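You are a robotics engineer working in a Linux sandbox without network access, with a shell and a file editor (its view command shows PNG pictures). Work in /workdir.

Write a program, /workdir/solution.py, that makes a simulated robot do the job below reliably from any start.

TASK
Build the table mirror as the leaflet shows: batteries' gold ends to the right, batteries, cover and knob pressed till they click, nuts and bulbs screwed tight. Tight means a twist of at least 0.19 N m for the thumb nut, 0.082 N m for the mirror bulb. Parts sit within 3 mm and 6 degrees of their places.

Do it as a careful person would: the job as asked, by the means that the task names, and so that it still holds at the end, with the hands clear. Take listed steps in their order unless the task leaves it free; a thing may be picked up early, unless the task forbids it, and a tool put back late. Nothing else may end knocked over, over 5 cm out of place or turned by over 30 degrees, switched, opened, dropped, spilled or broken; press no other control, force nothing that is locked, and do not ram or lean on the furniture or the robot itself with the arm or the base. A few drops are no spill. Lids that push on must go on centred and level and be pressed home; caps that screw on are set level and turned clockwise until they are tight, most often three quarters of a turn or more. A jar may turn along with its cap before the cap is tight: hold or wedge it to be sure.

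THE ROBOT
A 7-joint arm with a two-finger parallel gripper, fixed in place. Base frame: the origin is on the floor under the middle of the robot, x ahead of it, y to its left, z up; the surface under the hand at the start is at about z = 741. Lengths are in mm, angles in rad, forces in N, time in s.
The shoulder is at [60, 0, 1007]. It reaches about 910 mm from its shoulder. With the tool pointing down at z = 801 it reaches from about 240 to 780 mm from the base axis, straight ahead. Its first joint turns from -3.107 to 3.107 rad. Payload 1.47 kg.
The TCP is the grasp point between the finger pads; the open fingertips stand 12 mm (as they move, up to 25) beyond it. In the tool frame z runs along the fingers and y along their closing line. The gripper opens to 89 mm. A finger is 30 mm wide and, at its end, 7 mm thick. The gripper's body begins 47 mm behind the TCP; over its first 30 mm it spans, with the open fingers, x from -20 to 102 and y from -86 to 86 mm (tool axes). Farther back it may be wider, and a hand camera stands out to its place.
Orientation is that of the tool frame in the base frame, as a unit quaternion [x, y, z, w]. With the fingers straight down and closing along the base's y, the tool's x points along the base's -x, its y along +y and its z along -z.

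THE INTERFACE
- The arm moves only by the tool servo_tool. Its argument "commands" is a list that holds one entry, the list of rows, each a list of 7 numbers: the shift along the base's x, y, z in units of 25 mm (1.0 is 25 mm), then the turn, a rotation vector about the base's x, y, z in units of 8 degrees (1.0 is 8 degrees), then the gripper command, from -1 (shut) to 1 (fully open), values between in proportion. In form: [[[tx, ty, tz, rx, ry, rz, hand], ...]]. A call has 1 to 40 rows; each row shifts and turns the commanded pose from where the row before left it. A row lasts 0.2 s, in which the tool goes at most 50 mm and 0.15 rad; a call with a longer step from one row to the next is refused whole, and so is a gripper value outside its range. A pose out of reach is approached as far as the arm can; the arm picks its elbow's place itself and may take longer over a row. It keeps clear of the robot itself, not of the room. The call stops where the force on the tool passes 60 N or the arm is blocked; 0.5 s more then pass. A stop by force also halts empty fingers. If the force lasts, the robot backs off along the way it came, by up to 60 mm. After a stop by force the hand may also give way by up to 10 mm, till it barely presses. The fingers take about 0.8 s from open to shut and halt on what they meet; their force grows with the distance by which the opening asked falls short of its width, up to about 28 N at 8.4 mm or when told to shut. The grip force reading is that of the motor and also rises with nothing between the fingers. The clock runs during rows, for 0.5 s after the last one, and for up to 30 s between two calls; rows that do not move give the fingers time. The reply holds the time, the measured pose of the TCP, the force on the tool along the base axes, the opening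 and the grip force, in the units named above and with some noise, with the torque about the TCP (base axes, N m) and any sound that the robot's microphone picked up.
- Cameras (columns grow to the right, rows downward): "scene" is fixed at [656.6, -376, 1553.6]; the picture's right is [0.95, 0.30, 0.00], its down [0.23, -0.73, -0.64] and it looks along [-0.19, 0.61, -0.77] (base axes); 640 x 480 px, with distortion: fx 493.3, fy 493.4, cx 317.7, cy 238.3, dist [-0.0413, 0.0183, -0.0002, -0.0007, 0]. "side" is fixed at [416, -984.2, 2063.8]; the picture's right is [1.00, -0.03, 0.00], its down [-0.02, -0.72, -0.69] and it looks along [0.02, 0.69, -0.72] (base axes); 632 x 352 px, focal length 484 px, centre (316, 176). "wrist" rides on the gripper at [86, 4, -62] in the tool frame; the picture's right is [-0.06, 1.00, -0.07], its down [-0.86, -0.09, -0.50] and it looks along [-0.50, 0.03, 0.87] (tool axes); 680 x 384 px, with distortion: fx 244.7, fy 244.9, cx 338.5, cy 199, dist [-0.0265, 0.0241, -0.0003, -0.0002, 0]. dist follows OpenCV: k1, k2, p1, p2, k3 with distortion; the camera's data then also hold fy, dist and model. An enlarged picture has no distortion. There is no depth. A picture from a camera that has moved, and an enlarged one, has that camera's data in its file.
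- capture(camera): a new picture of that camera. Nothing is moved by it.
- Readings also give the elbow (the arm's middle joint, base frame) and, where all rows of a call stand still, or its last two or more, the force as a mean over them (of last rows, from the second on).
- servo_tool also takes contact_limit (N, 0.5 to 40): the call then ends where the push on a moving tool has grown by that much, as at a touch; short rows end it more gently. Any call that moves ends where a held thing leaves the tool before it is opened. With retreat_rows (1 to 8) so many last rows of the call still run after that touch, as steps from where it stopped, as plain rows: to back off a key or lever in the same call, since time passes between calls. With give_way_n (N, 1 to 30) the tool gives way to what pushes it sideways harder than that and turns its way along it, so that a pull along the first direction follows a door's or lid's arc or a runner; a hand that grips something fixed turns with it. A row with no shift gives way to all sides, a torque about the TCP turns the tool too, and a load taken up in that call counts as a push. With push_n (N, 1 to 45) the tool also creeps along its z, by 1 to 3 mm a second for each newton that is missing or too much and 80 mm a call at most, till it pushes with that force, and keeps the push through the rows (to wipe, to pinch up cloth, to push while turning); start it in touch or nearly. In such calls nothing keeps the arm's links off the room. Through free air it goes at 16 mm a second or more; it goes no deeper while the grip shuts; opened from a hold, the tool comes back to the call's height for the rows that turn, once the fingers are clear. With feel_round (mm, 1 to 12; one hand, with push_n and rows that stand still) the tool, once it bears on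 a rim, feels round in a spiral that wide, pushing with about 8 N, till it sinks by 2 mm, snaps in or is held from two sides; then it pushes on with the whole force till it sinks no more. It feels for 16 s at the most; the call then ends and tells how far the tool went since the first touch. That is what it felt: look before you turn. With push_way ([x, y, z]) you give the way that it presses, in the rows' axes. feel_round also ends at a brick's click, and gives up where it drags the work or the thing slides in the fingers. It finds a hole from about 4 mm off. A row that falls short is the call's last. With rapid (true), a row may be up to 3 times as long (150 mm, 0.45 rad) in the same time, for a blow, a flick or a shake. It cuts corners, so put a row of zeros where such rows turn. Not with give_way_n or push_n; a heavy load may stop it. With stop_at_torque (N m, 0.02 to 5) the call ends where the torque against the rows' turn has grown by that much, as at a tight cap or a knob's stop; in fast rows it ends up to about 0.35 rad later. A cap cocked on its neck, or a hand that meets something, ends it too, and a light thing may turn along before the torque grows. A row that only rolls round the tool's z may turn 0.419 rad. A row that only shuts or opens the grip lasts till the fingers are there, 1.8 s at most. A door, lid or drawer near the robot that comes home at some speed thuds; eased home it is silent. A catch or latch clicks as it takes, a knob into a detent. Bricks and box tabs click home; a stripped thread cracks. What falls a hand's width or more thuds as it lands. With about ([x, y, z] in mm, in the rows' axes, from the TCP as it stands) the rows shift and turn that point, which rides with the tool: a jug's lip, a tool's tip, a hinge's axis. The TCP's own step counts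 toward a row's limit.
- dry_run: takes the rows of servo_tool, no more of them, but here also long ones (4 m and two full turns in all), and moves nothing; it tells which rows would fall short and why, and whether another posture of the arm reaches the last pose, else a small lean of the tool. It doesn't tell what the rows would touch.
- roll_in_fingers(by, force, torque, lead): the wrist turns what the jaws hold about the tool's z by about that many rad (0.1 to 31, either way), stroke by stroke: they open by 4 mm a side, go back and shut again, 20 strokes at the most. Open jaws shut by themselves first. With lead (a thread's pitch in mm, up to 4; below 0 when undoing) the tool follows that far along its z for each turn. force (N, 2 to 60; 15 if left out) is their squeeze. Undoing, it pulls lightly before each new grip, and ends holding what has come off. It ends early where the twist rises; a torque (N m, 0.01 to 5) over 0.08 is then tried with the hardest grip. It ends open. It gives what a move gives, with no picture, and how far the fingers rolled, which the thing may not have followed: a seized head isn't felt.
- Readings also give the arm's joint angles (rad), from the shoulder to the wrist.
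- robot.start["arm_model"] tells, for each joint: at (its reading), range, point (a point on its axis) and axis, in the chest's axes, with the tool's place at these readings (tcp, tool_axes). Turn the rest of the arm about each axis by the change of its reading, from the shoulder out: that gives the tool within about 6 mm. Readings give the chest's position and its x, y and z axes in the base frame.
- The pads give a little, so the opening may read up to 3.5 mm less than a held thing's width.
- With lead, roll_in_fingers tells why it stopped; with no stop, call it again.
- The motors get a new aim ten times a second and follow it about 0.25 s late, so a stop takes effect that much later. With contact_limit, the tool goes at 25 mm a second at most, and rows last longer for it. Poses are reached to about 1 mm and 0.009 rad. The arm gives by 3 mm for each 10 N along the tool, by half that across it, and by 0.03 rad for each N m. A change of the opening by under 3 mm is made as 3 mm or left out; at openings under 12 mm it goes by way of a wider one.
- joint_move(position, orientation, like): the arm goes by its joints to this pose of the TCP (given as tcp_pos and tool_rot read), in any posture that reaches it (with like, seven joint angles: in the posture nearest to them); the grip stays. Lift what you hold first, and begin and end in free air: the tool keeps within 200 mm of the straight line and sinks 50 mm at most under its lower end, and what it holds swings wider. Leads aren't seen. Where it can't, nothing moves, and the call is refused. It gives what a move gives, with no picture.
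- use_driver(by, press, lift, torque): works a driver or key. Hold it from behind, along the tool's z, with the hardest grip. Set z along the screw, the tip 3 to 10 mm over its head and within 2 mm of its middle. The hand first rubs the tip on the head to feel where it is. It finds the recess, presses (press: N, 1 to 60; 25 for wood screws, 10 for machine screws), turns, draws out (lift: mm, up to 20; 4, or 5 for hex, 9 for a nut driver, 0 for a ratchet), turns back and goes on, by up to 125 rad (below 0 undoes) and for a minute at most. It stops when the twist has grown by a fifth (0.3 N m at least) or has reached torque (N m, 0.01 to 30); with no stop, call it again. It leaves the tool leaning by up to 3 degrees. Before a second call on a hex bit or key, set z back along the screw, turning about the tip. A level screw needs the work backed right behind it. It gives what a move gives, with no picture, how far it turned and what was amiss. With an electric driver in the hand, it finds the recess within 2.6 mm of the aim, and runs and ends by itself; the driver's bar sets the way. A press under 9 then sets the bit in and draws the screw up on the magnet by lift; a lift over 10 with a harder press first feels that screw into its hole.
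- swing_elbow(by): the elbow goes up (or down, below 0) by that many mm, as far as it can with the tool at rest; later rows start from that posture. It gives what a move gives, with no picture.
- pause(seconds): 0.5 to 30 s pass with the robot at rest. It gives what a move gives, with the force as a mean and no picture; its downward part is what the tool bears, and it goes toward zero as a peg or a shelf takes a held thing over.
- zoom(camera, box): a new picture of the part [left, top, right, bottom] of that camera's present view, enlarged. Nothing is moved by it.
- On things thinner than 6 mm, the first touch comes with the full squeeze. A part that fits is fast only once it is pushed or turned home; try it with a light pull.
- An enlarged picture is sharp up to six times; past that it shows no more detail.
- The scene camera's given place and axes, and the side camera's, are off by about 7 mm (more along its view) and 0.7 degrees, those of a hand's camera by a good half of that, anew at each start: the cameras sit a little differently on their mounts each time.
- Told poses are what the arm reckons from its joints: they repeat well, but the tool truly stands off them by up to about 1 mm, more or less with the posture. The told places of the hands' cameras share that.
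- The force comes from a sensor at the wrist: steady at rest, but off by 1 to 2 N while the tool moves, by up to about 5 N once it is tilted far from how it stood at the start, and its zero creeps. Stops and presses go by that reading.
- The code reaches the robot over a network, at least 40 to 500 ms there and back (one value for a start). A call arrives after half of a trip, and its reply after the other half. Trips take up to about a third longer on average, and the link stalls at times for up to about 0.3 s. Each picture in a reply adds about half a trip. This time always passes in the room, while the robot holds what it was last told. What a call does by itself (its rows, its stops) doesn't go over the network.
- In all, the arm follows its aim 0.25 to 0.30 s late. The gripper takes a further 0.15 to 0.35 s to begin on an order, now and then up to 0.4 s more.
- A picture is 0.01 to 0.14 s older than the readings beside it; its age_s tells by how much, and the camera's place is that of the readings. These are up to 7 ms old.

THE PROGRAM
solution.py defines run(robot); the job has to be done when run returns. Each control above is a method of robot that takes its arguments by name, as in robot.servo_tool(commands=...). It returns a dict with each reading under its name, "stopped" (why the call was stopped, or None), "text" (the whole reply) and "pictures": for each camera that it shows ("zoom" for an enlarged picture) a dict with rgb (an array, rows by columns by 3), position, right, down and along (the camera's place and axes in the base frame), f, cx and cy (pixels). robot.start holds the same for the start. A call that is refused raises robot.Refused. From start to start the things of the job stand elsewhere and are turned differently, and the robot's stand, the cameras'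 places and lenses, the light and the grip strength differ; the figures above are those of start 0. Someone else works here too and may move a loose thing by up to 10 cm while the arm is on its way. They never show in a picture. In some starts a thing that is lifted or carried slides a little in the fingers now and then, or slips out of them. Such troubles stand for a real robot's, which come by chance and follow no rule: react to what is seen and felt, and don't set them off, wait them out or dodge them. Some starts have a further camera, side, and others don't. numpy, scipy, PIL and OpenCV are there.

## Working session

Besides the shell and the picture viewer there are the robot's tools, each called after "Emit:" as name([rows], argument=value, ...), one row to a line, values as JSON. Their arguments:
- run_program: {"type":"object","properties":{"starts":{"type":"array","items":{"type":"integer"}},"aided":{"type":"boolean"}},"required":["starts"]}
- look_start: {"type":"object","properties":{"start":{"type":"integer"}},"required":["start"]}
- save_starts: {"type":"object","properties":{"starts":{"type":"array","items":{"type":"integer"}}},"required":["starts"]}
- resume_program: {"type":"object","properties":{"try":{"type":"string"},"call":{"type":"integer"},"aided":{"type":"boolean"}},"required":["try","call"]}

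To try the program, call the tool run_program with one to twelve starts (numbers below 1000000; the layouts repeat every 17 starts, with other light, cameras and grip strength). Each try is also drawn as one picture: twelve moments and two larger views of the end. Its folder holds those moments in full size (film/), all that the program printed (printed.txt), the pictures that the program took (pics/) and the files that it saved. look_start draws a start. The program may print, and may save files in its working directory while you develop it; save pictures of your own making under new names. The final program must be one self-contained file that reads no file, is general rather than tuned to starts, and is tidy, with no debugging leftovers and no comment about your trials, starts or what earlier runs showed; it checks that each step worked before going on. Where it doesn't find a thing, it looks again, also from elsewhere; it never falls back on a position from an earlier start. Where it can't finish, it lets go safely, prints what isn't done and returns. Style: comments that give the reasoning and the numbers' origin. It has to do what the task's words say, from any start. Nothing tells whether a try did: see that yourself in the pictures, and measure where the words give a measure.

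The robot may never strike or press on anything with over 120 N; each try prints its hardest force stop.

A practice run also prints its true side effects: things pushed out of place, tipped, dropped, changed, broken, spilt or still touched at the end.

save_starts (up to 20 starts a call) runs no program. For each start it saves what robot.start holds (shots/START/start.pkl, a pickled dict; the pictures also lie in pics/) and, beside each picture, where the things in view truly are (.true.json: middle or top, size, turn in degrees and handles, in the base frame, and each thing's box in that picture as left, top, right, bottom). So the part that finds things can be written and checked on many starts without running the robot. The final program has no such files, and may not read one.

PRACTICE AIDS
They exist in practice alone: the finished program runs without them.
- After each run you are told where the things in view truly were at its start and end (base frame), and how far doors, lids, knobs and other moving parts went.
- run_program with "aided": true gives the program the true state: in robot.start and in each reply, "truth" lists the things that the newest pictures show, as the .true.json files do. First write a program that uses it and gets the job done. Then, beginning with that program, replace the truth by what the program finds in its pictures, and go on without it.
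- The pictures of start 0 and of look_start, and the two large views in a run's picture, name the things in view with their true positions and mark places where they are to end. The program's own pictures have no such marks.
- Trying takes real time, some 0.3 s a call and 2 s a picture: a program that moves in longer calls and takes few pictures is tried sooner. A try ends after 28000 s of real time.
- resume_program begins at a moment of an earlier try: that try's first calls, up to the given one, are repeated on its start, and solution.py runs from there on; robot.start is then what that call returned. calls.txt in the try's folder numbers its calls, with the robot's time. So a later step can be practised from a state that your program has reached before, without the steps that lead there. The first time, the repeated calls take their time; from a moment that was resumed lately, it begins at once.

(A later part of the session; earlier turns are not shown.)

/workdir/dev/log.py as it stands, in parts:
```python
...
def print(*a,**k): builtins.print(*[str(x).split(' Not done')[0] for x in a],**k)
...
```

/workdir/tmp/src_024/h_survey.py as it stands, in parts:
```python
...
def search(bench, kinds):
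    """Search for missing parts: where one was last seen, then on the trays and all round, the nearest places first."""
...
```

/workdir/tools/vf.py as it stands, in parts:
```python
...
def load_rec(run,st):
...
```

```bash
cd /workdir && cat src/c_shapes.py src/g_grasps.py
```

```text
# ---------------------------------------------------------------------------
# Models. The kit's measures are those of the leaflet's plan view and of
# close-ups, for a base 260 mm long; all parts share one size factor.
# ---------------------------------------------------------------------------

KIT = {"pane": 1, "pillar": 2, "bar": 1, "cup": 1, "bulb": 3, "cover": 1, "knob": 1, "battery": 2, "nut": 2}
DECK = 31.0                   # the base's top face
ROD_X, ROD_Y, ROD_TOP = 100.0, 44.0, 192.5
WELL_Y, CELL_PITCH = -26.0, 28.0
PLUS_X = 42.0                 # the red marks, at the batteries' gold ends
CUP_AT, KNOB_AT = (-85.0, -30.0), (85.0, -30.0)
SHAFT_TOP = 43.0
PILLAR_TOP, PANE_TOP = 130.0, 124.0
BAR_TOP, SOCKET_TOP, SOCKET_PITCH = 16.0, 29.5, 52.0
NUT_TOP, KNOB_TOP, CUP_TOP, COVER_TOP, BULB_TOP = 14.2, 17.0, 55.0, 14.0, 62.0
CELL_RADIUS, CELL_HALF, BULB_RADIUS = 7.0, 24.3, 14.0
TRAY_FLOOR, RIM_TOP, RACK_TOP = 5.0, 15.5, 20.0
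# A thread's pitch, the task's twist with 0.03 N m to spare, the part's width, and the fingertips' height on it.
Thread = namedtuple("Thread", "pitch torque width tips")
THREADS = {"nut": Thread(1.25, 0.22, 26.8, 5), "bulb": Thread(2.75, 0.11, 28, 28)}


def base_shape():
    shape = Shape()
    shape.block((-130, 130), (-70, 70), (3.3, DECK - 0.2), WHITE, corner=14, solid=False)
    wx, wy = 26.5, (WELL_Y - 31.2, WELL_Y + 31.2)
    for xs, ys in (((-130, -wx), (-70, 70)), ((wx, 130), (-70, 70)), ((-wx, wx), (-70, wy[0])), ((-wx, wx), (wy[1], 70))):
        shape.block(xs, ys, (0, DECK))
    shape.block((-wx, wx), wy, (0, 10))
    for k, side in enumerate((-1, 1)):
        shape.line((side * wx, wy[0], DECK), (side * wx, wy[1], DECK), Z, -side * X, ANY)
        shape.line((-wx, wy[k], DECK), (wx, wy[k], DECK), Z, -side * Y, ANY)
        y = WELL_Y + side * CELL_PITCH / 2
        for a, b in ((3.2, 0.6), (0.6, 3.2)):
            shape.patch((PLUS_X - a, PLUS_X + a), (y - b, y + b), DECK, RED)
        shape.lathe([(4, DECK + 6), (4, ROD_TOP - 1.7), (2.9, ROD_TOP)], STEEL, (side * ROD_X, ROD_Y), smooth=True)
        xs = sorted((side * 84.3, side * 112))
        shape.patch(xs, (ROD_Y - 10.6, ROD_Y + 10.6), DECK + 4.7, ANY)
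    shape.hole(20.5, DECK + 7, CUP_AT)
    shape.hole(23.4, DECK + 7, CUP_AT)
    shape.lathe([(3, DECK), (3, SHAFT_TOP - 1), (2.2, SHAFT_TOP)], ANY, KNOB_AT)
    return shape


def turned_shape(profile, colour, bore=0.0, smooth=False):
    shape = Shape()
    shape.lathe(profile, colour, smooth=smooth)
    if bore:
        shape.hole(bore, profile[-1][1])
    return shape


def battery_shape():
    """Its z runs from the middle to the gold end."""
    shape = Shape()
    shape.lathe([(CELL_RADIUS, -CELL_HALF), (CELL_RADIUS, 9.3)], DARK, smooth=True)
    shape.rings.pop()
    shape.rings.append((9.3 * Z, CELL_RADIUS, (1, 0), (0, 1), DARK, True))
    shape.lathe([(CELL_RADIUS, 9.3), (CELL_RADIUS, CELL_HALF)], BRASS, smooth=True)
    shape.rings.pop(-2)
    return shape


def cover_shape():
    shape = Shape()
    shape.block((-32, 32), (-36, 36), (1.3, 2.6), PINK, corner=4, solid=False)
    shape.block((-32, 32), (-36, 36), (0, 2.6))
    shape.block((-16, 16), (-6, 6), (2.6, COVER_TOP))
    return shape


def pillar_shape():
    """Its z is the bore's axis and its x points out of the groove."""
    shape = Shape()
    shape.block((-11, 15), (-10, 10), (0, PILLAR_TOP), PINK)
    shape.lines = [line for line in shape.lines if not (line[0][0] == line[1][0] == 15 and line[0][1] != line[1][1])]
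    for side in (-1, 1):
        shape.line((15, side * 4.2, PILLAR_TOP), (15, side * 10, PILLAR_TOP), X, Z, PINK)
        shape.line((15, side * 2.6, 0), (15, side * 10, 0), X, -Z, PINK)
        shape.line((15, side * 2.6, 0), (15, side * 2.6, PILLAR_TOP - 8), X, side * Y, ANY, True)
    shape.hole(4.6, PILLAR_TOP)
    return shape


def pane_shape(end_marks=()):
    """Its faces mirror the room, so only the bluish rims are of use."""
    shape = Shape()
    shape.block((-91.5, 91.5), (-2, 2), (0, PANE_TOP))
    shape.patch((-91.5, 91.5), (-2, 2), PANE_TOP, GLASS)
    for x, y in itertools.product((-1, 1), repeat=2):
        shape.line((91.5 * x, 2 * y, 0), (91.5 * x, 2 * y, PANE_TOP), x * X, y * Y, ANY)
    for x, z in itertools.product((-1, 1), end_marks):
        shape.line((91.5 * x, -2, z), (91.5 * x, 2, z), Z, x * X, ANY, True)
    return shape


def bar_shape():
    shape = Shape()
    shape.block((-118, 118), (-16, 16), (0, BAR_TOP), WHITE)
    for side in (-1, 1):
        shape.hole(4.5, BAR_TOP, (side * ROD_X, 0))
    for k in (-1, 0, 1):
        shape.lathe([(11.3, BAR_TOP), (11.3, SOCKET_TOP - 0.6), (10.7, SOCKET_TOP)], ANY, (k * SOCKET_PITCH, 0))
        shape.hole(6.7, SOCKET_TOP, (k * SOCKET_PITCH, 0))
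    return shape


def tray_shape():
    shape = Shape()
    shape.block((-135, 135), (-115, 115), (0, RIM_TOP), WARM, corner=14, solid=False)
    shape.block((-135, 135), (-115, 115), (0, TRAY_FLOOR))
    for side in (-1, 1):
        shape.block(sorted((side * 130, side * 135)), (-115, 115), (0, RIM_TOP))
        shape.block((-135, 135), sorted((side * 110, side * 115)), (0, RIM_TOP))
    return shape


def rack_shape():
    """The tray that has the bulb rack and the battery cradles."""
    shape = tray_shape()
    shape.block((-100, 100), (58, 92), (TRAY_FLOOR, RACK_TOP), ANY)
    for x in (-75, 0, 75):
        shape.hole(7, RACK_TOP, (x, 75))
    for x, y in itertools.product((-92, -58), (-30, -75)):
        shape.block((x - 3, x + 3), (y - 7.5, y + 7.5), (TRAY_FLOOR, 9))
        for side in (-9, 9):
            shape.block((x - 3, x + 3), (y + side - 1.5, y + side + 1.5), (TRAY_FLOOR, 17.3))
            shape.patch((x - 2.8, x + 2.8), (y + side - 1.3, y + side + 1.3), 17.3, ANY)
    return shape


def leaflet_shape(height=297):
    """An A3 board that leans back; its origin is the middle of its lower edge."""
    shape, board = Shape(), turn(1.10 * X)
    shape.patch((-210, 210), (0, height), 0, WHITE)
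    shape.lines = [(*put(board, line[:4]), *line[4:]) for line in shape.lines[:3]]     # the top is out of view
    shape.solids = Solids.box((-210, 210), (0, 297), (-6, 0)).placed(board)
    return shape


SHAPES = {
    "leaflet": leaflet_shape(),
    "base": base_shape(), "battery": battery_shape(), "cover": cover_shape(), "pillar": pillar_shape(),
    "pane": pane_shape(), "bar": bar_shape(), "tray": tray_shape(), "rack": rack_shape(),
    "nut": turned_shape([(13.4, 4.3), (13.4, NUT_TOP - 0.5), (12.9, NUT_TOP)], ANY, 4.3),
    "knob": turned_shape([(15, 0), (15, KNOB_TOP - 1), (14, KNOB_TOP)], PINK),
    "cup": turned_shape([(19.9, 1), (19.9, CUP_TOP - 0.5), (19.4, CUP_TOP)], ANY, 16.8),
    "bulb": turned_shape([(10.6, 12), (13, 16), (13, 24.5), (14, 32), (14, 48), (12.1, 55), (7, 60.1),
                          (0, BULB_TOP)], CREAM, smooth=True),
}
SHAPES["bulb"].lathe([(3.5, 0.3), (5.7, 2.5), (5.7, 12)], ANY, smooth=True)
SHAPES["nut"].solids += Solids.cylinder(9, (0, 4.3))


def symmetries(kind):
    """The turns that leave a thing as it is; round ones are tried every 10 degrees."""
    count = {"pillar": 1, "base": 1, "leaflet": 1, "rack": 1, "cover": 2, "pane": 2, "bar": 2, "tray": 2}.get(kind, 36)
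    return np.array([turn(2 * np.pi * k / count * Z) for k in range(count)])


def fingertip(width):
    """How far the fingertips stand beyond the TCP: they swing on links of 55 mm."""
    return float(np.sqrt(55.0 ** 2 - (width / 2 - 8.9) ** 2) - 30.0)


def hand_solids(width, with_camera=True):
    """The hand in the tool's axes: finger plates, their ribs and links, the body and the camera."""
    tip, solids = fingertip(width), Solids()
    for side in (-1, 1):
        for x, inner, outer, back, front in ((16, 0, 7, 40, 0), (8, 7, 13.5, 42, 8), (13, 2, 17.5, 56, 40),
                                             (6, 15, 33, 70, 50), (6, 30, 51 - width / 9, 90, 60)):
            ys = side * (width / 2 + inner), side * (width / 2 + outer)
            solids += Solids.box((-x, x), ys, (tip - back, tip - front))
    solids += Solids.box((-22, 31), (-52, 52), (-80, -47)) + Solids.box((-38, 38), (-52, 52), (-160, -80))
    if with_camera:
        solids += Solids.box((-56, -32), (-22, 22), (-122, -80)) + Solids.cylinder(45, (-260, -160))
        solids += Solids.box(*[(-17, 17)] * 3).placed(shift([95, 0, -81]) @ turn(-0.52 * Y))
        solids += Solids.box((36, 90), (-7, 7), (-130, -88))
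    return solids


@functools.cache
def hand_hull(width):
    return Hull(hand_solids(width))
# ---------------------------------------------------------------------------
# Choosing a grasp that has room and reach both where a part lies and where it goes.
# ---------------------------------------------------------------------------

# A family of grasps: the closing line and the width there, the middle of the gripped faces,
# the leans round the closing line (degrees), how far the fingertips pass that middle (best
# first), how far the pads may sit aside, and an extra cost. Costs only rank the choices. The
# pads give by 2 mm, so they must overlap a flat face by 5. Leaning, a finger's corner fits a gap.
Family = namedtuple("Family", "across width middle leans depths asides cost")
FAMILIES = {
    "battery": [Family(Y, 14, (0, 0, 0), (90, 80, 100), (5.5, 4, 2.5), (0, 6, 12, 18, 24, 29), 0),
                Family(Z, 48.6, (0, 0, 0), (0,), (5, 2, 0, -2), (0, 6, 11, 15), 0.3),
                *(Family(Y, 14, (0, 0, z), (45, 60, 120, 135), (4,), (13,), 0) for z in (-14, -7, 0, 7, 14))],
    "cover": [Family(Y, 12, (0, 0, 8.3), (0,), (4,), (0, 6), 0), Family(Y, 12, (0, 0, 8.3), (12,), (1,), (0,), 1),
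              Family(X, 32, (0, 0, 8.3), (0, 12), (4, 1), (0,), 1)],
    "pillar": [Family(across, width, (2, 0, 115), (0, 12, 25, 45), (16, 8, 0), (0,), cost)
               for across, width, cost in ((Y, 20, 0), (-Y, 20, 0), (X, 26, 0.3), (-X, 26, 0.3))],
    "pane": [Family(Y, 4, (0, 0, 112), (0, 12), (16,), (0,), 0)],
    "bar": [Family(Y, 32, (0, 0, 8), (0,), (6, 3), (0, 12), 0)],
    "nut": [Family(Y, 26.8, (0, 0, 9.2), (0, 10, 20, 30), (7, 4, 1), (0, 5, 9, 12), 0)],
    "knob": [Family(Y, 30, (0, 0, 8.5), (0, 10, 20, 30), (6.5, 3, -1), (0, 5, 9), 0)],
    "cup": [Family(Y, 40, (0, 0, 42), (0, 10, 20, 30, 45), (14, 6), (0, 6), 0)],
    "bulb": [Family(Y, 28, (0, 0, 40), (0, 10, 20), (12, 6), (0, 6), 0),
             Family(Y, 28, (0, 0, 32), (35, 45, 55), (6, 3.5, 1, -1.5), (0,), 0.1),
             Family(Y, 28, (0, 0, 36), (90, 75, 105, 60, 120), (9, 5, 2, 0), (0, 12), 0.2),
             Family(Z, 62, (0, 0, 31), (0,), (9, 5, 2), (0, 6), 1.5)],
}
Grasp = namedtuple("Grasp", "cost T width")                 # T is the tool's pose in the part's axes
Stance = namedtuple("Stance", "cost which opening")         # one of several tool poses, and how wide to open there
Plan = namedtuple("Plan", "cost grasp start opening goal parting")
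NO_STANCE = Stance(np.inf, None, None)
STEEPEST = 1.1      # leaning farther, the hand's body is on the table


def grasps(thing):
    found = []
    for family in FAMILIES[thing.kind]:
        down = -X if family.across[2] else -Z
        square = frame(down, np.cross(family.across, down), np.multiply(family.middle, thing.scale))
        width = family.width * thing.scale
        for lean, depth, aside in itertools.product(family.leans, family.depths, family.asides):
            for signed_lean, signed_aside in itertools.product({lean, -lean}, {aside, -aside}):
                T = square @ turn(np.radians(signed_lean) * Y) @ shift([signed_aside, 0, depth - fingertip(width)])
                found.append(Grasp(family.cost + 0.25 * family.depths.index(depth) + min(aside / 12, 1) * aside / 12, T, width))
    return sorted(found, key=lambda grasp: grasp.cost)


def backed(T, by):
    """The tool pose T, drawn back by the steepest way that keeps the pads in their planes."""
    return shift(by * unit(Z - T[2, 1] * T[:3, 1])) @ T


def stand_off(T, rise):
    """Where the hand waits over its goal T: up, and back so that the camera sees past the part."""
    return shift((rise + 22) * Z - 20 * unit(T[:3, 0] * [1, 1, 0])) @ T


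def tilts_of(poses):
    return np.arccos(np.clip(-poses[:, 2, 2], -1, 1))


def best_stance(bench, poses, width, obstacles, rise, limit=np.inf, gaps=(6, 3.5, 2)):
    """The best of these tool poses for the hand to come down to, round something of that width."""
    tilts = tilts_of(poses)
    usable = np.flatnonzero(tilts < STEEPEST)
    if not len(usable):
        return NO_STANCE
    joints, ease = bench.chain.solve([poses[usable], raised(poses[usable], rise + 12),
                                      [stand_off(T, rise) for T in poses[usable]]])
    ease = ease.reshape(3, -1).min(0)
    costs = np.where(ease > 0, 0.8 * tilts[usable] + 2 * np.maximum(0.25 - ease, 0), np.inf)
    costs += 0.02 * np.abs(joints[:len(usable), 6] - bench.arm.reading["joint angles"][6])
    for failed in bench.failed_grips:       # what has not worked is tried again last
        away = np.linalg.norm(poses[usable, :3, 3] - failed[:3, 3], axis=1)
        costs += 0.5 * (away < 2) + (away < 6) * (np.abs(poses[usable, :3, 1] @ failed[:3, 1]) > 0.95)
    best = NO_STANCE
    for k in np.argsort(costs):
        T = poses[usable[k]]
        if costs[k] >= min(best.cost, limit):
            break
        way = [backed(T, 12)] + [raised(backed(T, 35), by) for by in (0, 30, 65, 105, 145)]
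        # 0.5 mm is what poses are known to; with 2 mm there is room to spare.
        shut = hand_hull(round(width)).clearance(T, obstacles, 2)
        for rank, side_gap in enumerate(gaps if shut > 0.5 else ()):
            hull = hand_hull(round(width + 2 * side_gap))
            room = min(shut, hull.clearance(T, obstacles, 2))
            cost = costs[k] + 0.2 * rank + 0.5 * (2 - room) ** 2
            if (room > 0.5 and cost < min(best.cost, limit) and bench.forearm_room(joints[k], obstacles) > 10
                    and all(hull.clearance(step, obstacles, 1) > 0.5 for step in way)):
                best = Stance(cost, usable[k], width + 2 * side_gap)
    return best


def suits_mounting(kind, grasp):
    """What is screwed must be held along its axis. A battery gets into its well only if held square by its sides."""
    if kind in THREADS:
        return np.abs(grasp.T[:2, 2:]).max() < 1e-3
    return kind != "battery" or np.abs(grasp.T[2, 1:]).max() < 1e-3


def plan_move(bench, thing, choices, rise, to_mount=False, left_out=(), limit=np.inf):
    """The cheapest way to take thing to a goal pose, from the first list of them that has a way, or None."""
    obstacles, turns = bench.obstacles(thing, *left_out), symmetries(thing.kind)
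    if thing.lying and len(turns) > 2:
        thing.T = frame(thing.T[:3, 2], Z, thing.T[:3, 3])
    starts, best = thing.T @ turns, None
    options = [grasp for grasp in grasps(thing) if not to_mount or suits_mounting(thing.kind, grasp)]
    taking = functools.cache(lambda k: best_stance(bench, starts @ options[k].T, options[k].width, obstacles, 22))
    for goals in choices:
        ends = np.concatenate([goal @ turns for goal in goals])
        if to_mount and thing.kind == "battery":        # from a leaning finger it would roll off askew
            ends = ends[np.abs(ends[:, 2, 1]) < 1e-3]
        for k, grasp in enumerate(options):
            if grasp.cost >= limit or tilts_of(ends @ grasp.T).min() >= STEEPEST or taking(k) is NO_STANCE:
                continue
            cost = grasp.cost + taking(k).cost
            leave = best_stance(bench, ends @ grasp.T, grasp.width, obstacles, rise, limit - cost, gaps=(3, 2, 1.5))
            if leave is not NO_STANCE:
                limit = cost + leave.cost
                best = Plan(limit, grasp, starts[taking(k).which], taking(k).opening, ends[leave.which], leave.opening)
        if best:
            break
    return best
```

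```bash
cd /workdir && awk '/===== mount pane/{c++} c==1' runs/024_start76/log.txt | cut -c1-250 | grep -v "^  fit.*pane v[0-9]*+1 r 2.5 share 0.[0-6]" | head -70; cat > tmp/tr.py <<'E'
exec(open('/workdir/tools/vf.py').read().split("if __name__")[0])
V,F,O=load_rec(sys.argv[1],sys.argv[2]); t0,t1=map(float,sys.argv[3:5]); import re
for o in O:
    if o[0]=='truth' and t0<=o[1]<=t1:
        print(o[1],'v',o[2],[(t['name'],np.round(t['centre'],1).tolist(),{k:v for k,v in t.items() if k in('turn','yaw','tilt','turn_deg','size')}) for t in o[3] if re.search(sys.argv[5],t['name'])])
E
python3 tmp/tr.py 024 76 431 490 'pane|pillar'
```

```text
===== mount pane t 431.4
 > inspect pane t 431.4
   . 432.7 servo 1  [489.9, 426.8, 996.6] err [ 0.18 -0.04 -0.33] F [ 0.2 -0.1 -0.3] M [0.03, 0.02, -0.01] w 25.7 0.0 q3,7 -0.002 1.21 
   . 434.8 joint   [78.9, 616.0, 1005.0] err [-410.82  189.16    8.07] F [ 0.1 -1.3  0.2] M [0.19, 0.02, 0.0] w 25.7 0.1 q3,7 0.04 -0.016 
   . 436.2 joint   [302.9, 615.7, 1004.1] err [223.52  -0.26  -0.53] F [ 0.1 -0.8  0. ] M [0.11, 0.0, -0.01] w 25.7 0.0 q3,7 0.01 -0.374 
  fit 258 pane v153+2 r 6 share 0.97 at [192.71 636.28 813.93] moved [-1.4   0.23 -0.82] turn [ 0.    0.   -0.06] 
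  fit 259 pane v153+2 r 6 share 0.97 at [192.71 636.28 813.93] moved [-1.4   0.23 -0.82] turn [ 0.    0.   -0.06] 
  fit 260 bar v154+2 r 3 share 0.79 at [122.95 520.49 776.94] moved [-0.12 -0.05 -0.46] turn [ 0.    0.   -0.03] 
  fit 261 bulb v154+2 r 3 share 0.00 at [639.27 384.18 761.52] moved [0. 0. 0.] turn [0. 0. 0.] 
  fit 262 nut v154+2 r 3 share 0.00 at [626.24 310.83 762.53] moved [0. 0. 0.] turn [0. 0. 0.] 
  fit 263 rack v154+2 r 3 share 0.00 at [645.95 192.81 760.52] moved [0. 0. 0.] turn [0. 0. 0.] 
 > offset pane pane t 436.2
 < offset [291.7  -30.94   7.12] cpu 0.0
 > plan_move pane   t 436.2
 < plan_move ('cost 0.05 g0.00 w4 open 16 part 10 tilt 0 0', array([ 0. ,  0. , 93.4])) cpu 0.0
 > take pane   t 436.2
   . 438.0 servo 1  [302.1, 615.4, 1004.6] err [-0.19 -0.56 -0.03] F [ 0.13 -0.33  0.28] M [0.03, 0.01, -0.01] w 15.6 0.1 q3,7 0.01 -0.374 
   . 439.8 joint   [210.2, 626.3, 940.3] err [-92.09  10.34 -64.33] F [ 0.1 -0.1  0.2] M [0.02, 0.02, 0.0] w 15.6 0.1 q3,7 0.037 -1.257 
   . 440.7 servo 2  [209.5, 626.1, 914.7] err [-0.4   0.04 -0.63] F [-0.1 -0.4  0.2] M [0.06, -0.01, 0.0] w 15.6 0.0 q3,7 0.04 -1.251 
  fit 264 pane v157+1 r 2.5 share 0.84 at [195.16 635.11 813.89] moved [ 2.45 -1.18 -0.04] turn [0.   0.   0.01] 
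  fit 265 pane v153+3 r 1.5 share 0.92 at [192.76 636.34 813.88] moved [ 0.05  0.05 -0.05] turn [0.   0.   0.01] 
   . 442.2 servo 4  [192.1, 636.1, 906.5] err [-0.66 -0.24  0.22] F [-0.4 -0.5  0.1] M [0.08, -0.06, 0.0] w 15.6 0.1 q3,7 0.049 -1.218 
   . 444.6 servo 9 {'contact_limit': 4} [192.4, 636.2, 870.9] err [-0.36 -0.14 -0.38] F [-0.5 -0.5  0.2] M [0.08, -0.06, 0.0] w 15.6 0.0 q3,7 0.054 -1.215 
   . 445.8 servo 1  [192.5, 636.4, 871.2] err [-0.26  0.06 -0.08] F [-0.01 -0.66  0.25] M [0.12, 0.0, 0.0] w 4.1 26.1 q3,7 0.054 -1.215 
   . 447.8 servo 7 {'contact_limit': 5} [192.2, 636.4, 896.5] err [-0.56  0.06  0.22] F [ 0.  -0.9 -1.1] M [0.12, 0.0, -0.01] w 4.1 25.5 q3,7 0.061 -1.215 
   . 451.3 servo 9  [184.1, 595.9, 1120.2] err [-0.08  0.67 -1.08] F [-0.2 -0.9 -0.5] M [0.13, -0.03, 0.0] w 4.1 26.4 q3,7 0.094 -1.216 
   . 453.5 joint   [439.3, 449.2, 1121.2] err [ 255.12 -146.03   -0.08] F [ 0.2 -0.5 -0.9] M [0.07, 0.03, -0.01] w 4.1 26.0 q3,7 0.002 -1.861 
   . 455.5 servo 3  [439.9, 448.3, 1087.4] err [-0.08  0.38  0.05] F [-0.5 -0.3 -1.3] M [0.05, -0.08, 0.0] w 4.1 26.0 q3,7 0.007 -1.861 
 > look_in_hand t 455.5
  fit 266 pane v158+1 r 2.5 share 0.87 at [ 439.57  447.47 1030.73] moved [-0.43 -1.34  0.73] turn [-0.99  0.43  0.19] 
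  fit 267 pane v158+1 r 2.5 share 0.87 at [ 439.64  447.32 1028.46] moved [-0.37 -1.48  1.46] turn [-0.98  0.42  0.17] 
  fit 268 pane v158+1 r 2.5 share 0.88 at [ 439.71  447.19 1026.25] moved [-0.29 -1.61  2.25] turn [-0.97  0.42  0.16] 
  fit 269 pane v158+1 r 2.5 share 0.88 at [ 439.63  447.13 1023.91] moved [-0.37 -1.67  2.91] turn [-0.94  0.41  0.18] 
  fit 270 pane v158+1 r 2.5 share 0.88 at [ 439.58  447.05 1021.59] moved [-0.43 -1.76  3.59] turn [-0.91  0.39  0.18] 
  fit 271 pane v158+1 r 2.5 share 0.86 at [ 439.56  446.95 1019.11] moved [-0.44 -1.85  4.11] turn [-0.89  0.38  0.19] 
  fit 272 pane v158+1 r 2.5 share 0.85 at [ 439.5   446.88 1016.89] moved [-0.5  -1.92  4.89] turn [-0.86  0.37  0.19] 
  fit 273 pane v158+1 r 2.5 share 0.86 at [ 439.45  446.81 1014.73] moved [-0.55 -2.    5.73] turn [-0.82  0.36  0.19] 
 < look_in_hand (array([-0.49, -1.6 , 61.07]), array([ -0.14,   1.05, -57.29])) cpu 0.2
 > track_base  t 455.5
  fit 274 base v159+2 r 6 share 0.94 at [405.42 416.65 843.46] moved [0.75 0.2  0.  ] turn [ 0.    0.   -0.07] 
 < track_base (True, array([405.42, 416.65, 749.45]), np.float64(-23.68755964497845)) cpu 0.1
 > lower pane  t 455.5
   . 457.7 servo 6  [422.6, 456.4, 1067.1] err [ 0.31 -0.3  -0.02] F [-0.3 -0.4 -0.8] M [0.06, -0.03, 0.0] w 4.1 25.9 q3,7 0.023 -1.826 
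   . 461.8 servo 40 {'contact_limit': 6} [422.7, 457.6, 1023.3] err [0. 0. 0.] F [-0.5 -0.5  0.2] M [0.05, -0.06, 0.0] w 4.1 25.8 q3,7 0.031 -1.822 stopped in row 18: the force on the tool changed by as much as was asked; the commanded pose now lies 
 > look_in_hand t 461.8
  fit 275 pane v161+1 r 2.5 share 0.90 at [422.74 456.93 963.57] moved [-0.31 -0.12  1.15] turn [-0.24  0.11 -0.12] 
  fit 276 pane v161+1 r 2.5 share 0.90 at [422.7  456.87 961.22] moved [-0.34 -0.18  1.8 ] turn [-0.23  0.1  -0.11] 
  fit 277 pane v161+1 r 2.5 share 0.89 at [422.81 456.77 958.76] moved [-0.24 -0.28  2.34] turn [-0.21  0.1  -0.11] 
  fit 278 pane v161+1 r 2.5 share 0.88 at [422.7  456.75 956.57] moved [-0.35 -0.3   3.16] turn [-0.19  0.08 -0.09] 
  fit 279 pane v161+1 r 2.5 share 0.87 at [422.61 456.72 954.28] moved [-0.44 -0.34  3.86] turn [-0.17  0.08 -0.09] 
  fit 280 pane v161+1 r 2.5 share 0.84 at [422.61 456.65 951.85] moved [-0.44 -0.4   4.44] turn [-0.16  0.07 -0.1 ] 
  fit 281 pane v161+1 r 2.5 share 0.79 at [422.72 456.55 949.42] moved [-0.32 -0.5   5.  ] turn [-0.16  0.07 -0.12] 
  fit 282 pane v161+1 r 2.5 share 0.75 at [422.71 456.51 946.98] moved [-0.34 -0.55  5.57] turn [-0.14  0.07 -0.13] 
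 < look_in_hand (array([-0.25, -1.92, 62.26]), array([ -0.14,   1.3 , -57.28])) cpu 0.1
   . 464.8 servo 11 {'contact_limit': 5} [422.8, 457.0, 1067.5] err [0.51 0.3  0.38] F [-0.4 -0.5 -0.9] M [0.07, -0.05, -0.01] w 4.1 25.8 q3,7 0.04 -1.82 
SETBACK in lower : the pane has missed the grooves
 > recover t 464.8
   . 466.2 servo 4  [422.6, 457.1, 1067.3] err [0.31 0.4  0.18] F [-0.47 -0.52 -1.07] M [0.07, -0.07, -0.01] w 4.1 25.5 q3,7 0.04 -1.82 
 > put_back t 466.2
   . 467.5 servo 4 {'contact_limit': 5} [422.5, 457.0, 1082.2] err [0.21 0.3  0.08] F [-0.5 -0.7 -1. ] M [0.1, -0.07, 0.0] w 4.1 26.2 q3,7 0.042 -1.82 
 > look_in_hand t 467.5
  fit 283 pane v162+1 r 2.5 share 0.91 at [ 422.67  456.32 1021.29] moved [-0.12  0.09  1.07] turn [ 0.07 -0.03 -0.03] 
  fit 284 pane v162+1 r 2.5 share 0.90 at [ 422.63  456.27 1019.14] moved [-0.17  0.04  1.92] turn [ 0.08 -0.03 -0.03] 
  fit 285 pane v162+1 r 2.5 share 0.90 at [ 422.58  456.22 1016.91] moved [-0.21 -0.    2.69] turn [ 0.09 -0.04 -0.03] 
  fit 286 pane v162+1 r 2.5 share 0.89 at [ 422.54  456.18 1014.61] moved [-0.25 -0.04  3.38] turn [ 0.09 -0.04 -0.03] 
  fit 287 pane v162+1 r 2.5 share 0.88 at [ 422.48  456.14 1012.37] moved [-0.31 -0.09  4.14] turn [ 0.1  -0.04 -0.03] 
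  fit 288 pane v162+1 r 2.5 share 0.85 at [ 422.44  456.08 1010.15] moved [-0.35 -0.15  4.92] turn [ 0.09 -0.04 -0.03] 
  fit 289 pane v162+1 r 2.5 share 0.83 at [ 422.38  456.02 1007.92] moved [-0.41 -0.21  5.69] turn [ 0.09 -0.04 -0.03] 
  fit 290 pane v162+1 r 2.5 share 0.78 at [ 422.36  455.94 1005.32] moved [-0.44 -0.29  6.09] turn [ 0.07 -0.03 -0.05] 
 < look_in_hand (array([-0.1 , -1.87, 61.2 ]), array([ -0.14,   1.23, -57.29])) cpu 0.1Traceback (most recent call last):
  File "/workdir/tmp/tr.py", line 4, in <module>
    if o[0]=='truth' and t0<=o[1]<=t1:
                         ^^^^^^^^^^^^
TypeError: '<=' not supported between instances of 'float' and 'NoneType'
```

```bash
cd /workdir && cat > tmp/tr.py <<'E'
exec(open('/workdir/tools/vf.py').read().split("if __name__")[0])
V,F,O=load_rec(sys.argv[1],sys.argv[2]); t0,t1=map(float,sys.argv[3:5]); import re
for o in O:
    if o[0]=='truth' and t0<=o[2]<=t1:
        print('v',o[2],[(t['name'],np.round(t['centre'],1).tolist(),{k:v for k,v in t.items() if k not in('name','centre','box')}) for t in o[3] if re.search(sys.argv[5],t['name'])])
E
python3 tmp/tr.py 024 76 153 165 'pane|pillar' | cut -c1-600;  awk '/===== mount pane/{c++} c==1' runs/024_start76/log.txt | cut -c1-250 | tail -16; python3 tools/vf.py 024 76 2 1 f264 f266 f275 f283
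```

```text
v 153 [('grooved pillar', [510.0, 417.0, 843.0], {'size': [25.0, 20.0, 127.0], 'yaw': 156.0, 'tilt': 0, 'foot_top_z': [779.0, 906.0]}), ('grooved pillar', [334.0, 495.0, 843.0], {'size': [25.0, 20.0, 127.0], 'yaw': -24.0, 'tilt': 0, 'foot_top_z': [779.0, 906.0]}), ('mirror pane', [193.0, 637.0, 814.0], {'size': [178.0, 4.0, 121.0], 'yaw': 149.0, 'tilt': 0, 'foot_top_z': [754.0, 875.0]})]
v 154 [('grooved pillar', [510.0, 417.0, 843.0], {'size': [25.0, 20.0, 127.0], 'yaw': 156.0, 'tilt': 0, 'foot_top_z': [779.0, 906.0]}), ('grooved pillar', [334.0, 495.0, 843.0], {'size': [25.0, 20.0, 127.0], 'yaw': -24.0, 'tilt': 0, 'foot_top_z': [779.0, 906.0]}), ('mirror pane', [193.0, 637.0, 814.0], {'size': [178.0, 4.0, 121.0], 'yaw': 149.0, 'tilt': 0, 'foot_top_z': [754.0, 875.0]})]
v 155 [('grooved pillar', [510.0, 417.0, 843.0], {'size': [25.0, 20.0, 127.0], 'yaw': 156.0, 'tilt': 0, 'foot_top_z': [779.0, 906.0]}), ('grooved pillar', [334.0, 495.0, 843.0], {'size': [25.0, 20.0, 127.0], 'yaw': -24.0, 'tilt': 0, 'foot_top_z': [779.0, 906.0]}), ('mirror pane', [193.0, 637.0, 814.0], {'size': [178.0, 4.0, 121.0], 'yaw': 149.0, 'tilt': 0, 'foot_top_z': [754.0, 875.0]})]
v 156 [('grooved pillar', [510.0, 417.0, 843.0], {'size': [25.0, 20.0, 127.0], 'yaw': 156.0, 'tilt': 0, 'foot_top_z': [779.0, 906.0]}), ('grooved pillar', [334.0, 495.0, 843.0], {'size': [25.0, 20.0, 127.0], 'yaw': -24.0, 'tilt': 0, 'foot_top_z': [779.0, 906.0]}), ('mirror pane', [193.0, 637.0, 814.0], {'size': [178.0, 4.0, 121.0], 'yaw': 149.0, 'tilt': 0, 'foot_top_z': [754.0, 875.0]})]
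v 157 [('grooved pillar', [510.0, 417.0, 843.0], {'size': [25.0, 20.0, 127.0], 'yaw': 156.0, 'tilt': 0, 'foot_top_z': [779.0, 906.0]}), ('grooved pillar', [334.0, 495.0, 843.0], {'size': [25.0, 20.0, 127.0], 'yaw': -24.0, 'tilt': 0, 'foot_top_z': [779.0, 906.0]}), ('mirror pane', [193.0, 637.0, 814.0], {'size': [178.0, 4.0, 121.0], 'yaw': 149.0, 'tilt': 0, 'foot_top_z': [754.0, 875.0]})]
v 158 [('grooved pillar', [510.0, 417.0, 843.0], {'size': [25.0, 20.0, 127.0], 'yaw': 156.0, 'tilt': 0, 'foot_top_z': [779.0, 906.0]}), ('grooved pillar', [334.0, 495.0, 843.0], {'size': [25.0, 20.0, 127.0], 'yaw': -24.0, 'tilt': 0, 'foot_top_z': [779.0, 906.0]}), ('mirror pane', [440.0, 448.0, 1031.0], {'size': [178.0, 4.0, 121.0], 'yaw': 156.0, 'tilt': 0, 'foot_top_z': [970.0, 1091.0]})]
v 159 [('grooved pillar', [510.0, 417.0, 843.0], {'size': [25.0, 20.0, 127.0], 'yaw': 156.0, 'tilt': 0, 'foot_top_z': [779.0, 906.0]}), ('grooved pillar', [334.0, 495.0, 843.0], {'size': [25.0, 20.0, 127.0], 'yaw': -24.0, 'tilt': 0, 'foot_top_z': [779.0, 906.0]}), ('mirror pane', [440.0, 448.0, 1030.0], {'size': [178.0, 4.0, 121.0], 'yaw': 156.0, 'tilt': 0, 'foot_top_z': [970.0, 1091.0]})]
v 160 [('grooved pillar', [510.0, 417.0, 843.0], {'size': [25.0, 20.0, 127.0], 'yaw': 156.0, 'tilt': 0, 'foot_top_z': [779.0, 906.0]}), ('grooved pillar', [334.0, 495.0, 843.0], {'size': [25.0, 20.0, 127.0], 'yaw': -24.0, 'tilt': 0, 'foot_top_z': [779.0, 906.0]}), ('mirror pane', [440.0, 448.0, 1030.0], {'size': [178.0, 4.0, 121.0], 'yaw': 156.0, 'tilt': 0, 'foot_top_z': [970.0, 1091.0]})]
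v 161 [('grooved pillar', [510.0, 417.0, 843.0], {'size': [25.0, 20.0, 127.0], 'yaw': 156.0, 'tilt': 0, 'foot_top_z': [779.0, 906.0]}), ('grooved pillar', [334.0, 495.0, 843.0], {'size': [25.0, 20.0, 127.0], 'yaw': -24.0, 'tilt': 0, 'foot_top_z': [779.0, 906.0]}), ('mirror pane', [423.0, 458.0, 967.0], {'size': [178.0, 4.0, 121.0], 'yaw': 156.0, 'tilt': 1, 'foot_top_z': [906.0, 1027.0]})]
v 162 [('grooved pillar', [510.0, 417.0, 843.0], {'size': [25.0, 20.0, 127.0], 'yaw': 156.0, 'tilt': 0, 'foot_top_z': [779.0, 906.0]}), ('grooved pillar', [334.0, 495.0, 843.0], {'size': [25.0, 20.0, 127.0], 'yaw': -24.0, 'tilt': 0, 'foot_top_z': [779.0, 906.0]}), ('mirror pane', [423.0, 458.0, 1026.0], {'size': [178.0, 4.0, 121.0], 'yaw': 156.0, 'tilt': 1, 'foot_top_z': [965.0, 1086.0]})]
v 163 [('grooved pillar', [510.0, 417.0, 843.0], {'size': [25.0, 20.0, 127.0], 'yaw': 156.0, 'tilt': 0, 'foot_top_z': [779.0, 906.0]}), ('grooved pillar', [334.0, 495.0, 843.0], {'size': [25.0, 20.0, 127.0], 'yaw': -24.0, 'tilt': 0, 'foot_top_z': [779.0, 906.0]}), ('mirror pane', [163.0, 585.0, 774.0], {'size': [178.0, 4.0, 121.0], 'yaw': 148.0, 'tilt': 94, 'foot_top_z': [768.0, 781.0]})]
v 164 [('grooved pillar', [510.0, 417.0, 843.0], {'size': [25.0, 20.0, 127.0], 'yaw': 156.0, 'tilt': 0, 'foot_top_z': [779.0, 906.0]}), ('grooved pillar', [334.0, 495.0, 843.0], {'size': [25.0, 20.0, 127.0], 'yaw': -24.0, 'tilt': 0, 'foot_top_z': [779.0, 906.0]}), ('mirror pane', [163.0, 585.0, 774.0], {'size': [178.0, 4.0, 121.0], 'yaw': 148.0, 'tilt': 94, 'foot_top_z': [768.0, 781.0]})]
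v 165 [('grooved pillar', [510.0, 417.0, 843.0], {'size': [25.0, 20.0, 127.0], 'yaw': 156.0, 'tilt': 0, 'foot_top_z': [779.0, 906.0]}), ('grooved pillar', [334.0, 495.0, 843.0], {'size': [25.0, 20.0, 127.0], 'yaw': -24.0, 'tilt': 0, 'foot_top_z': [779.0, 906.0]}), ('mirror pane', [163.0, 585.0, 774.0], {'size': [178.0, 4.0, 121.0], 'yaw': 148.0, 'tilt': 94, 'foot_top_z': [768.0, 781.0]})]
  fit 288 pane v162+1 r 2.5 share 0.85 at [ 422.44  456.08 1010.15] moved [-0.35 -0.15  4.92] turn [ 0.09 -0.04 -0.03] 
  fit 289 pane v162+1 r 2.5 share 0.83 at [ 422.38  456.02 1007.92] moved [-0.41 -0.21  5.69] turn [ 0.09 -0.04 -0.03] 
  fit 290 pane v162+1 r 2.5 share 0.78 at [ 422.36  455.94 1005.32] moved [-0.44 -0.29  6.09] turn [ 0.07 -0.03 -0.05] 
 < look_in_hand (array([-0.1 , -1.87, 61.2 ]), array([ -0.14,   1.23, -57.29])) cpu 0.1
 > set_down   t 467.5
   . 468.9 servo 2  [422.4, 456.7, 1114.7] err [ 0.11  0.   -0.4 ] F [-0.3 -0.1 -1.2] M [0.02, -0.04, 0.0] w 4.1 25.6 q3,7 0.049 -1.819 
   . 470.4 joint   [185.4, 608.6, 1116.2] err [-236.89  151.9     1.1 ] F [-0.6  0.  -0.7] M [0.06, -0.08, 0.0] w 4.1 25.5 q3,7 0.047 -1.23 
   . 472.7 servo 9  [193.1, 636.8, 914.4] err [ 0.27 -0.15 -0.7 ] F [-0.4 -0.5 -1. ] M [0.06, -0.06, 0.0] w 4.1 26.5 q3,7 0.031 -1.227 
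   . 473.9 servo 3  [193.0, 636.7, 910.3] err [ 0.17 -0.25  0.2 ] F [-0.3  0.  -1. ] M [-0.01, -0.03, 0.01] w 4.1 26.1 q3,7 0.031 -1.225 
   . 476.8 servo 22 {'contact_limit': 3} [193.5, 637.2, 892.5] err [0. 0. 0.] F [-0.3 -0.4  0.5] M [0.02, -0.08, 0.0] w 4.1 25.8 q3,7 0.037 -1.223 stopped in row 12: the force on the tool changed by as much as was asked; the commanded pose now lies o
   . 477.9 servo 1  [193.5, 637.2, 892.5] err [0.67 0.25 0.  ] F [-0.25 -0.62  0.39] M [0.1, -0.07, 0.0] w 10.8 0.1 q3,7 0.037 -1.223 
   . 479.5 servo 5  [192.8, 636.9, 924.9] err [ 0.33  0.56 -0.17] F [-0.2 -0.6  0. ] M [0.09, -0.02, 0.0] w 10.8 0.1 q3,7 0.044 -1.222 
   . 481.1 servo 5  [192.6, 636.9, 965.5] err [0.13 0.56 0.43] F [-0.5 -0.7 -0.2] M [0.1, -0.08, -0.01] w 10.8 0.1 q3,7 0.051 -1.222 
 > track_base  t 481.1
  fit 291 base v163+2 r 6 share 0.89 at [406.11 415.37 843.46] moved [ 0.69 -1.28  0.  ] turn [ 0.    0.   -0.16] 
 < track_base (True, array([406.11, 415.37, 749.45]), np.float64(-23.84259157189612)) cpu 0.1
```

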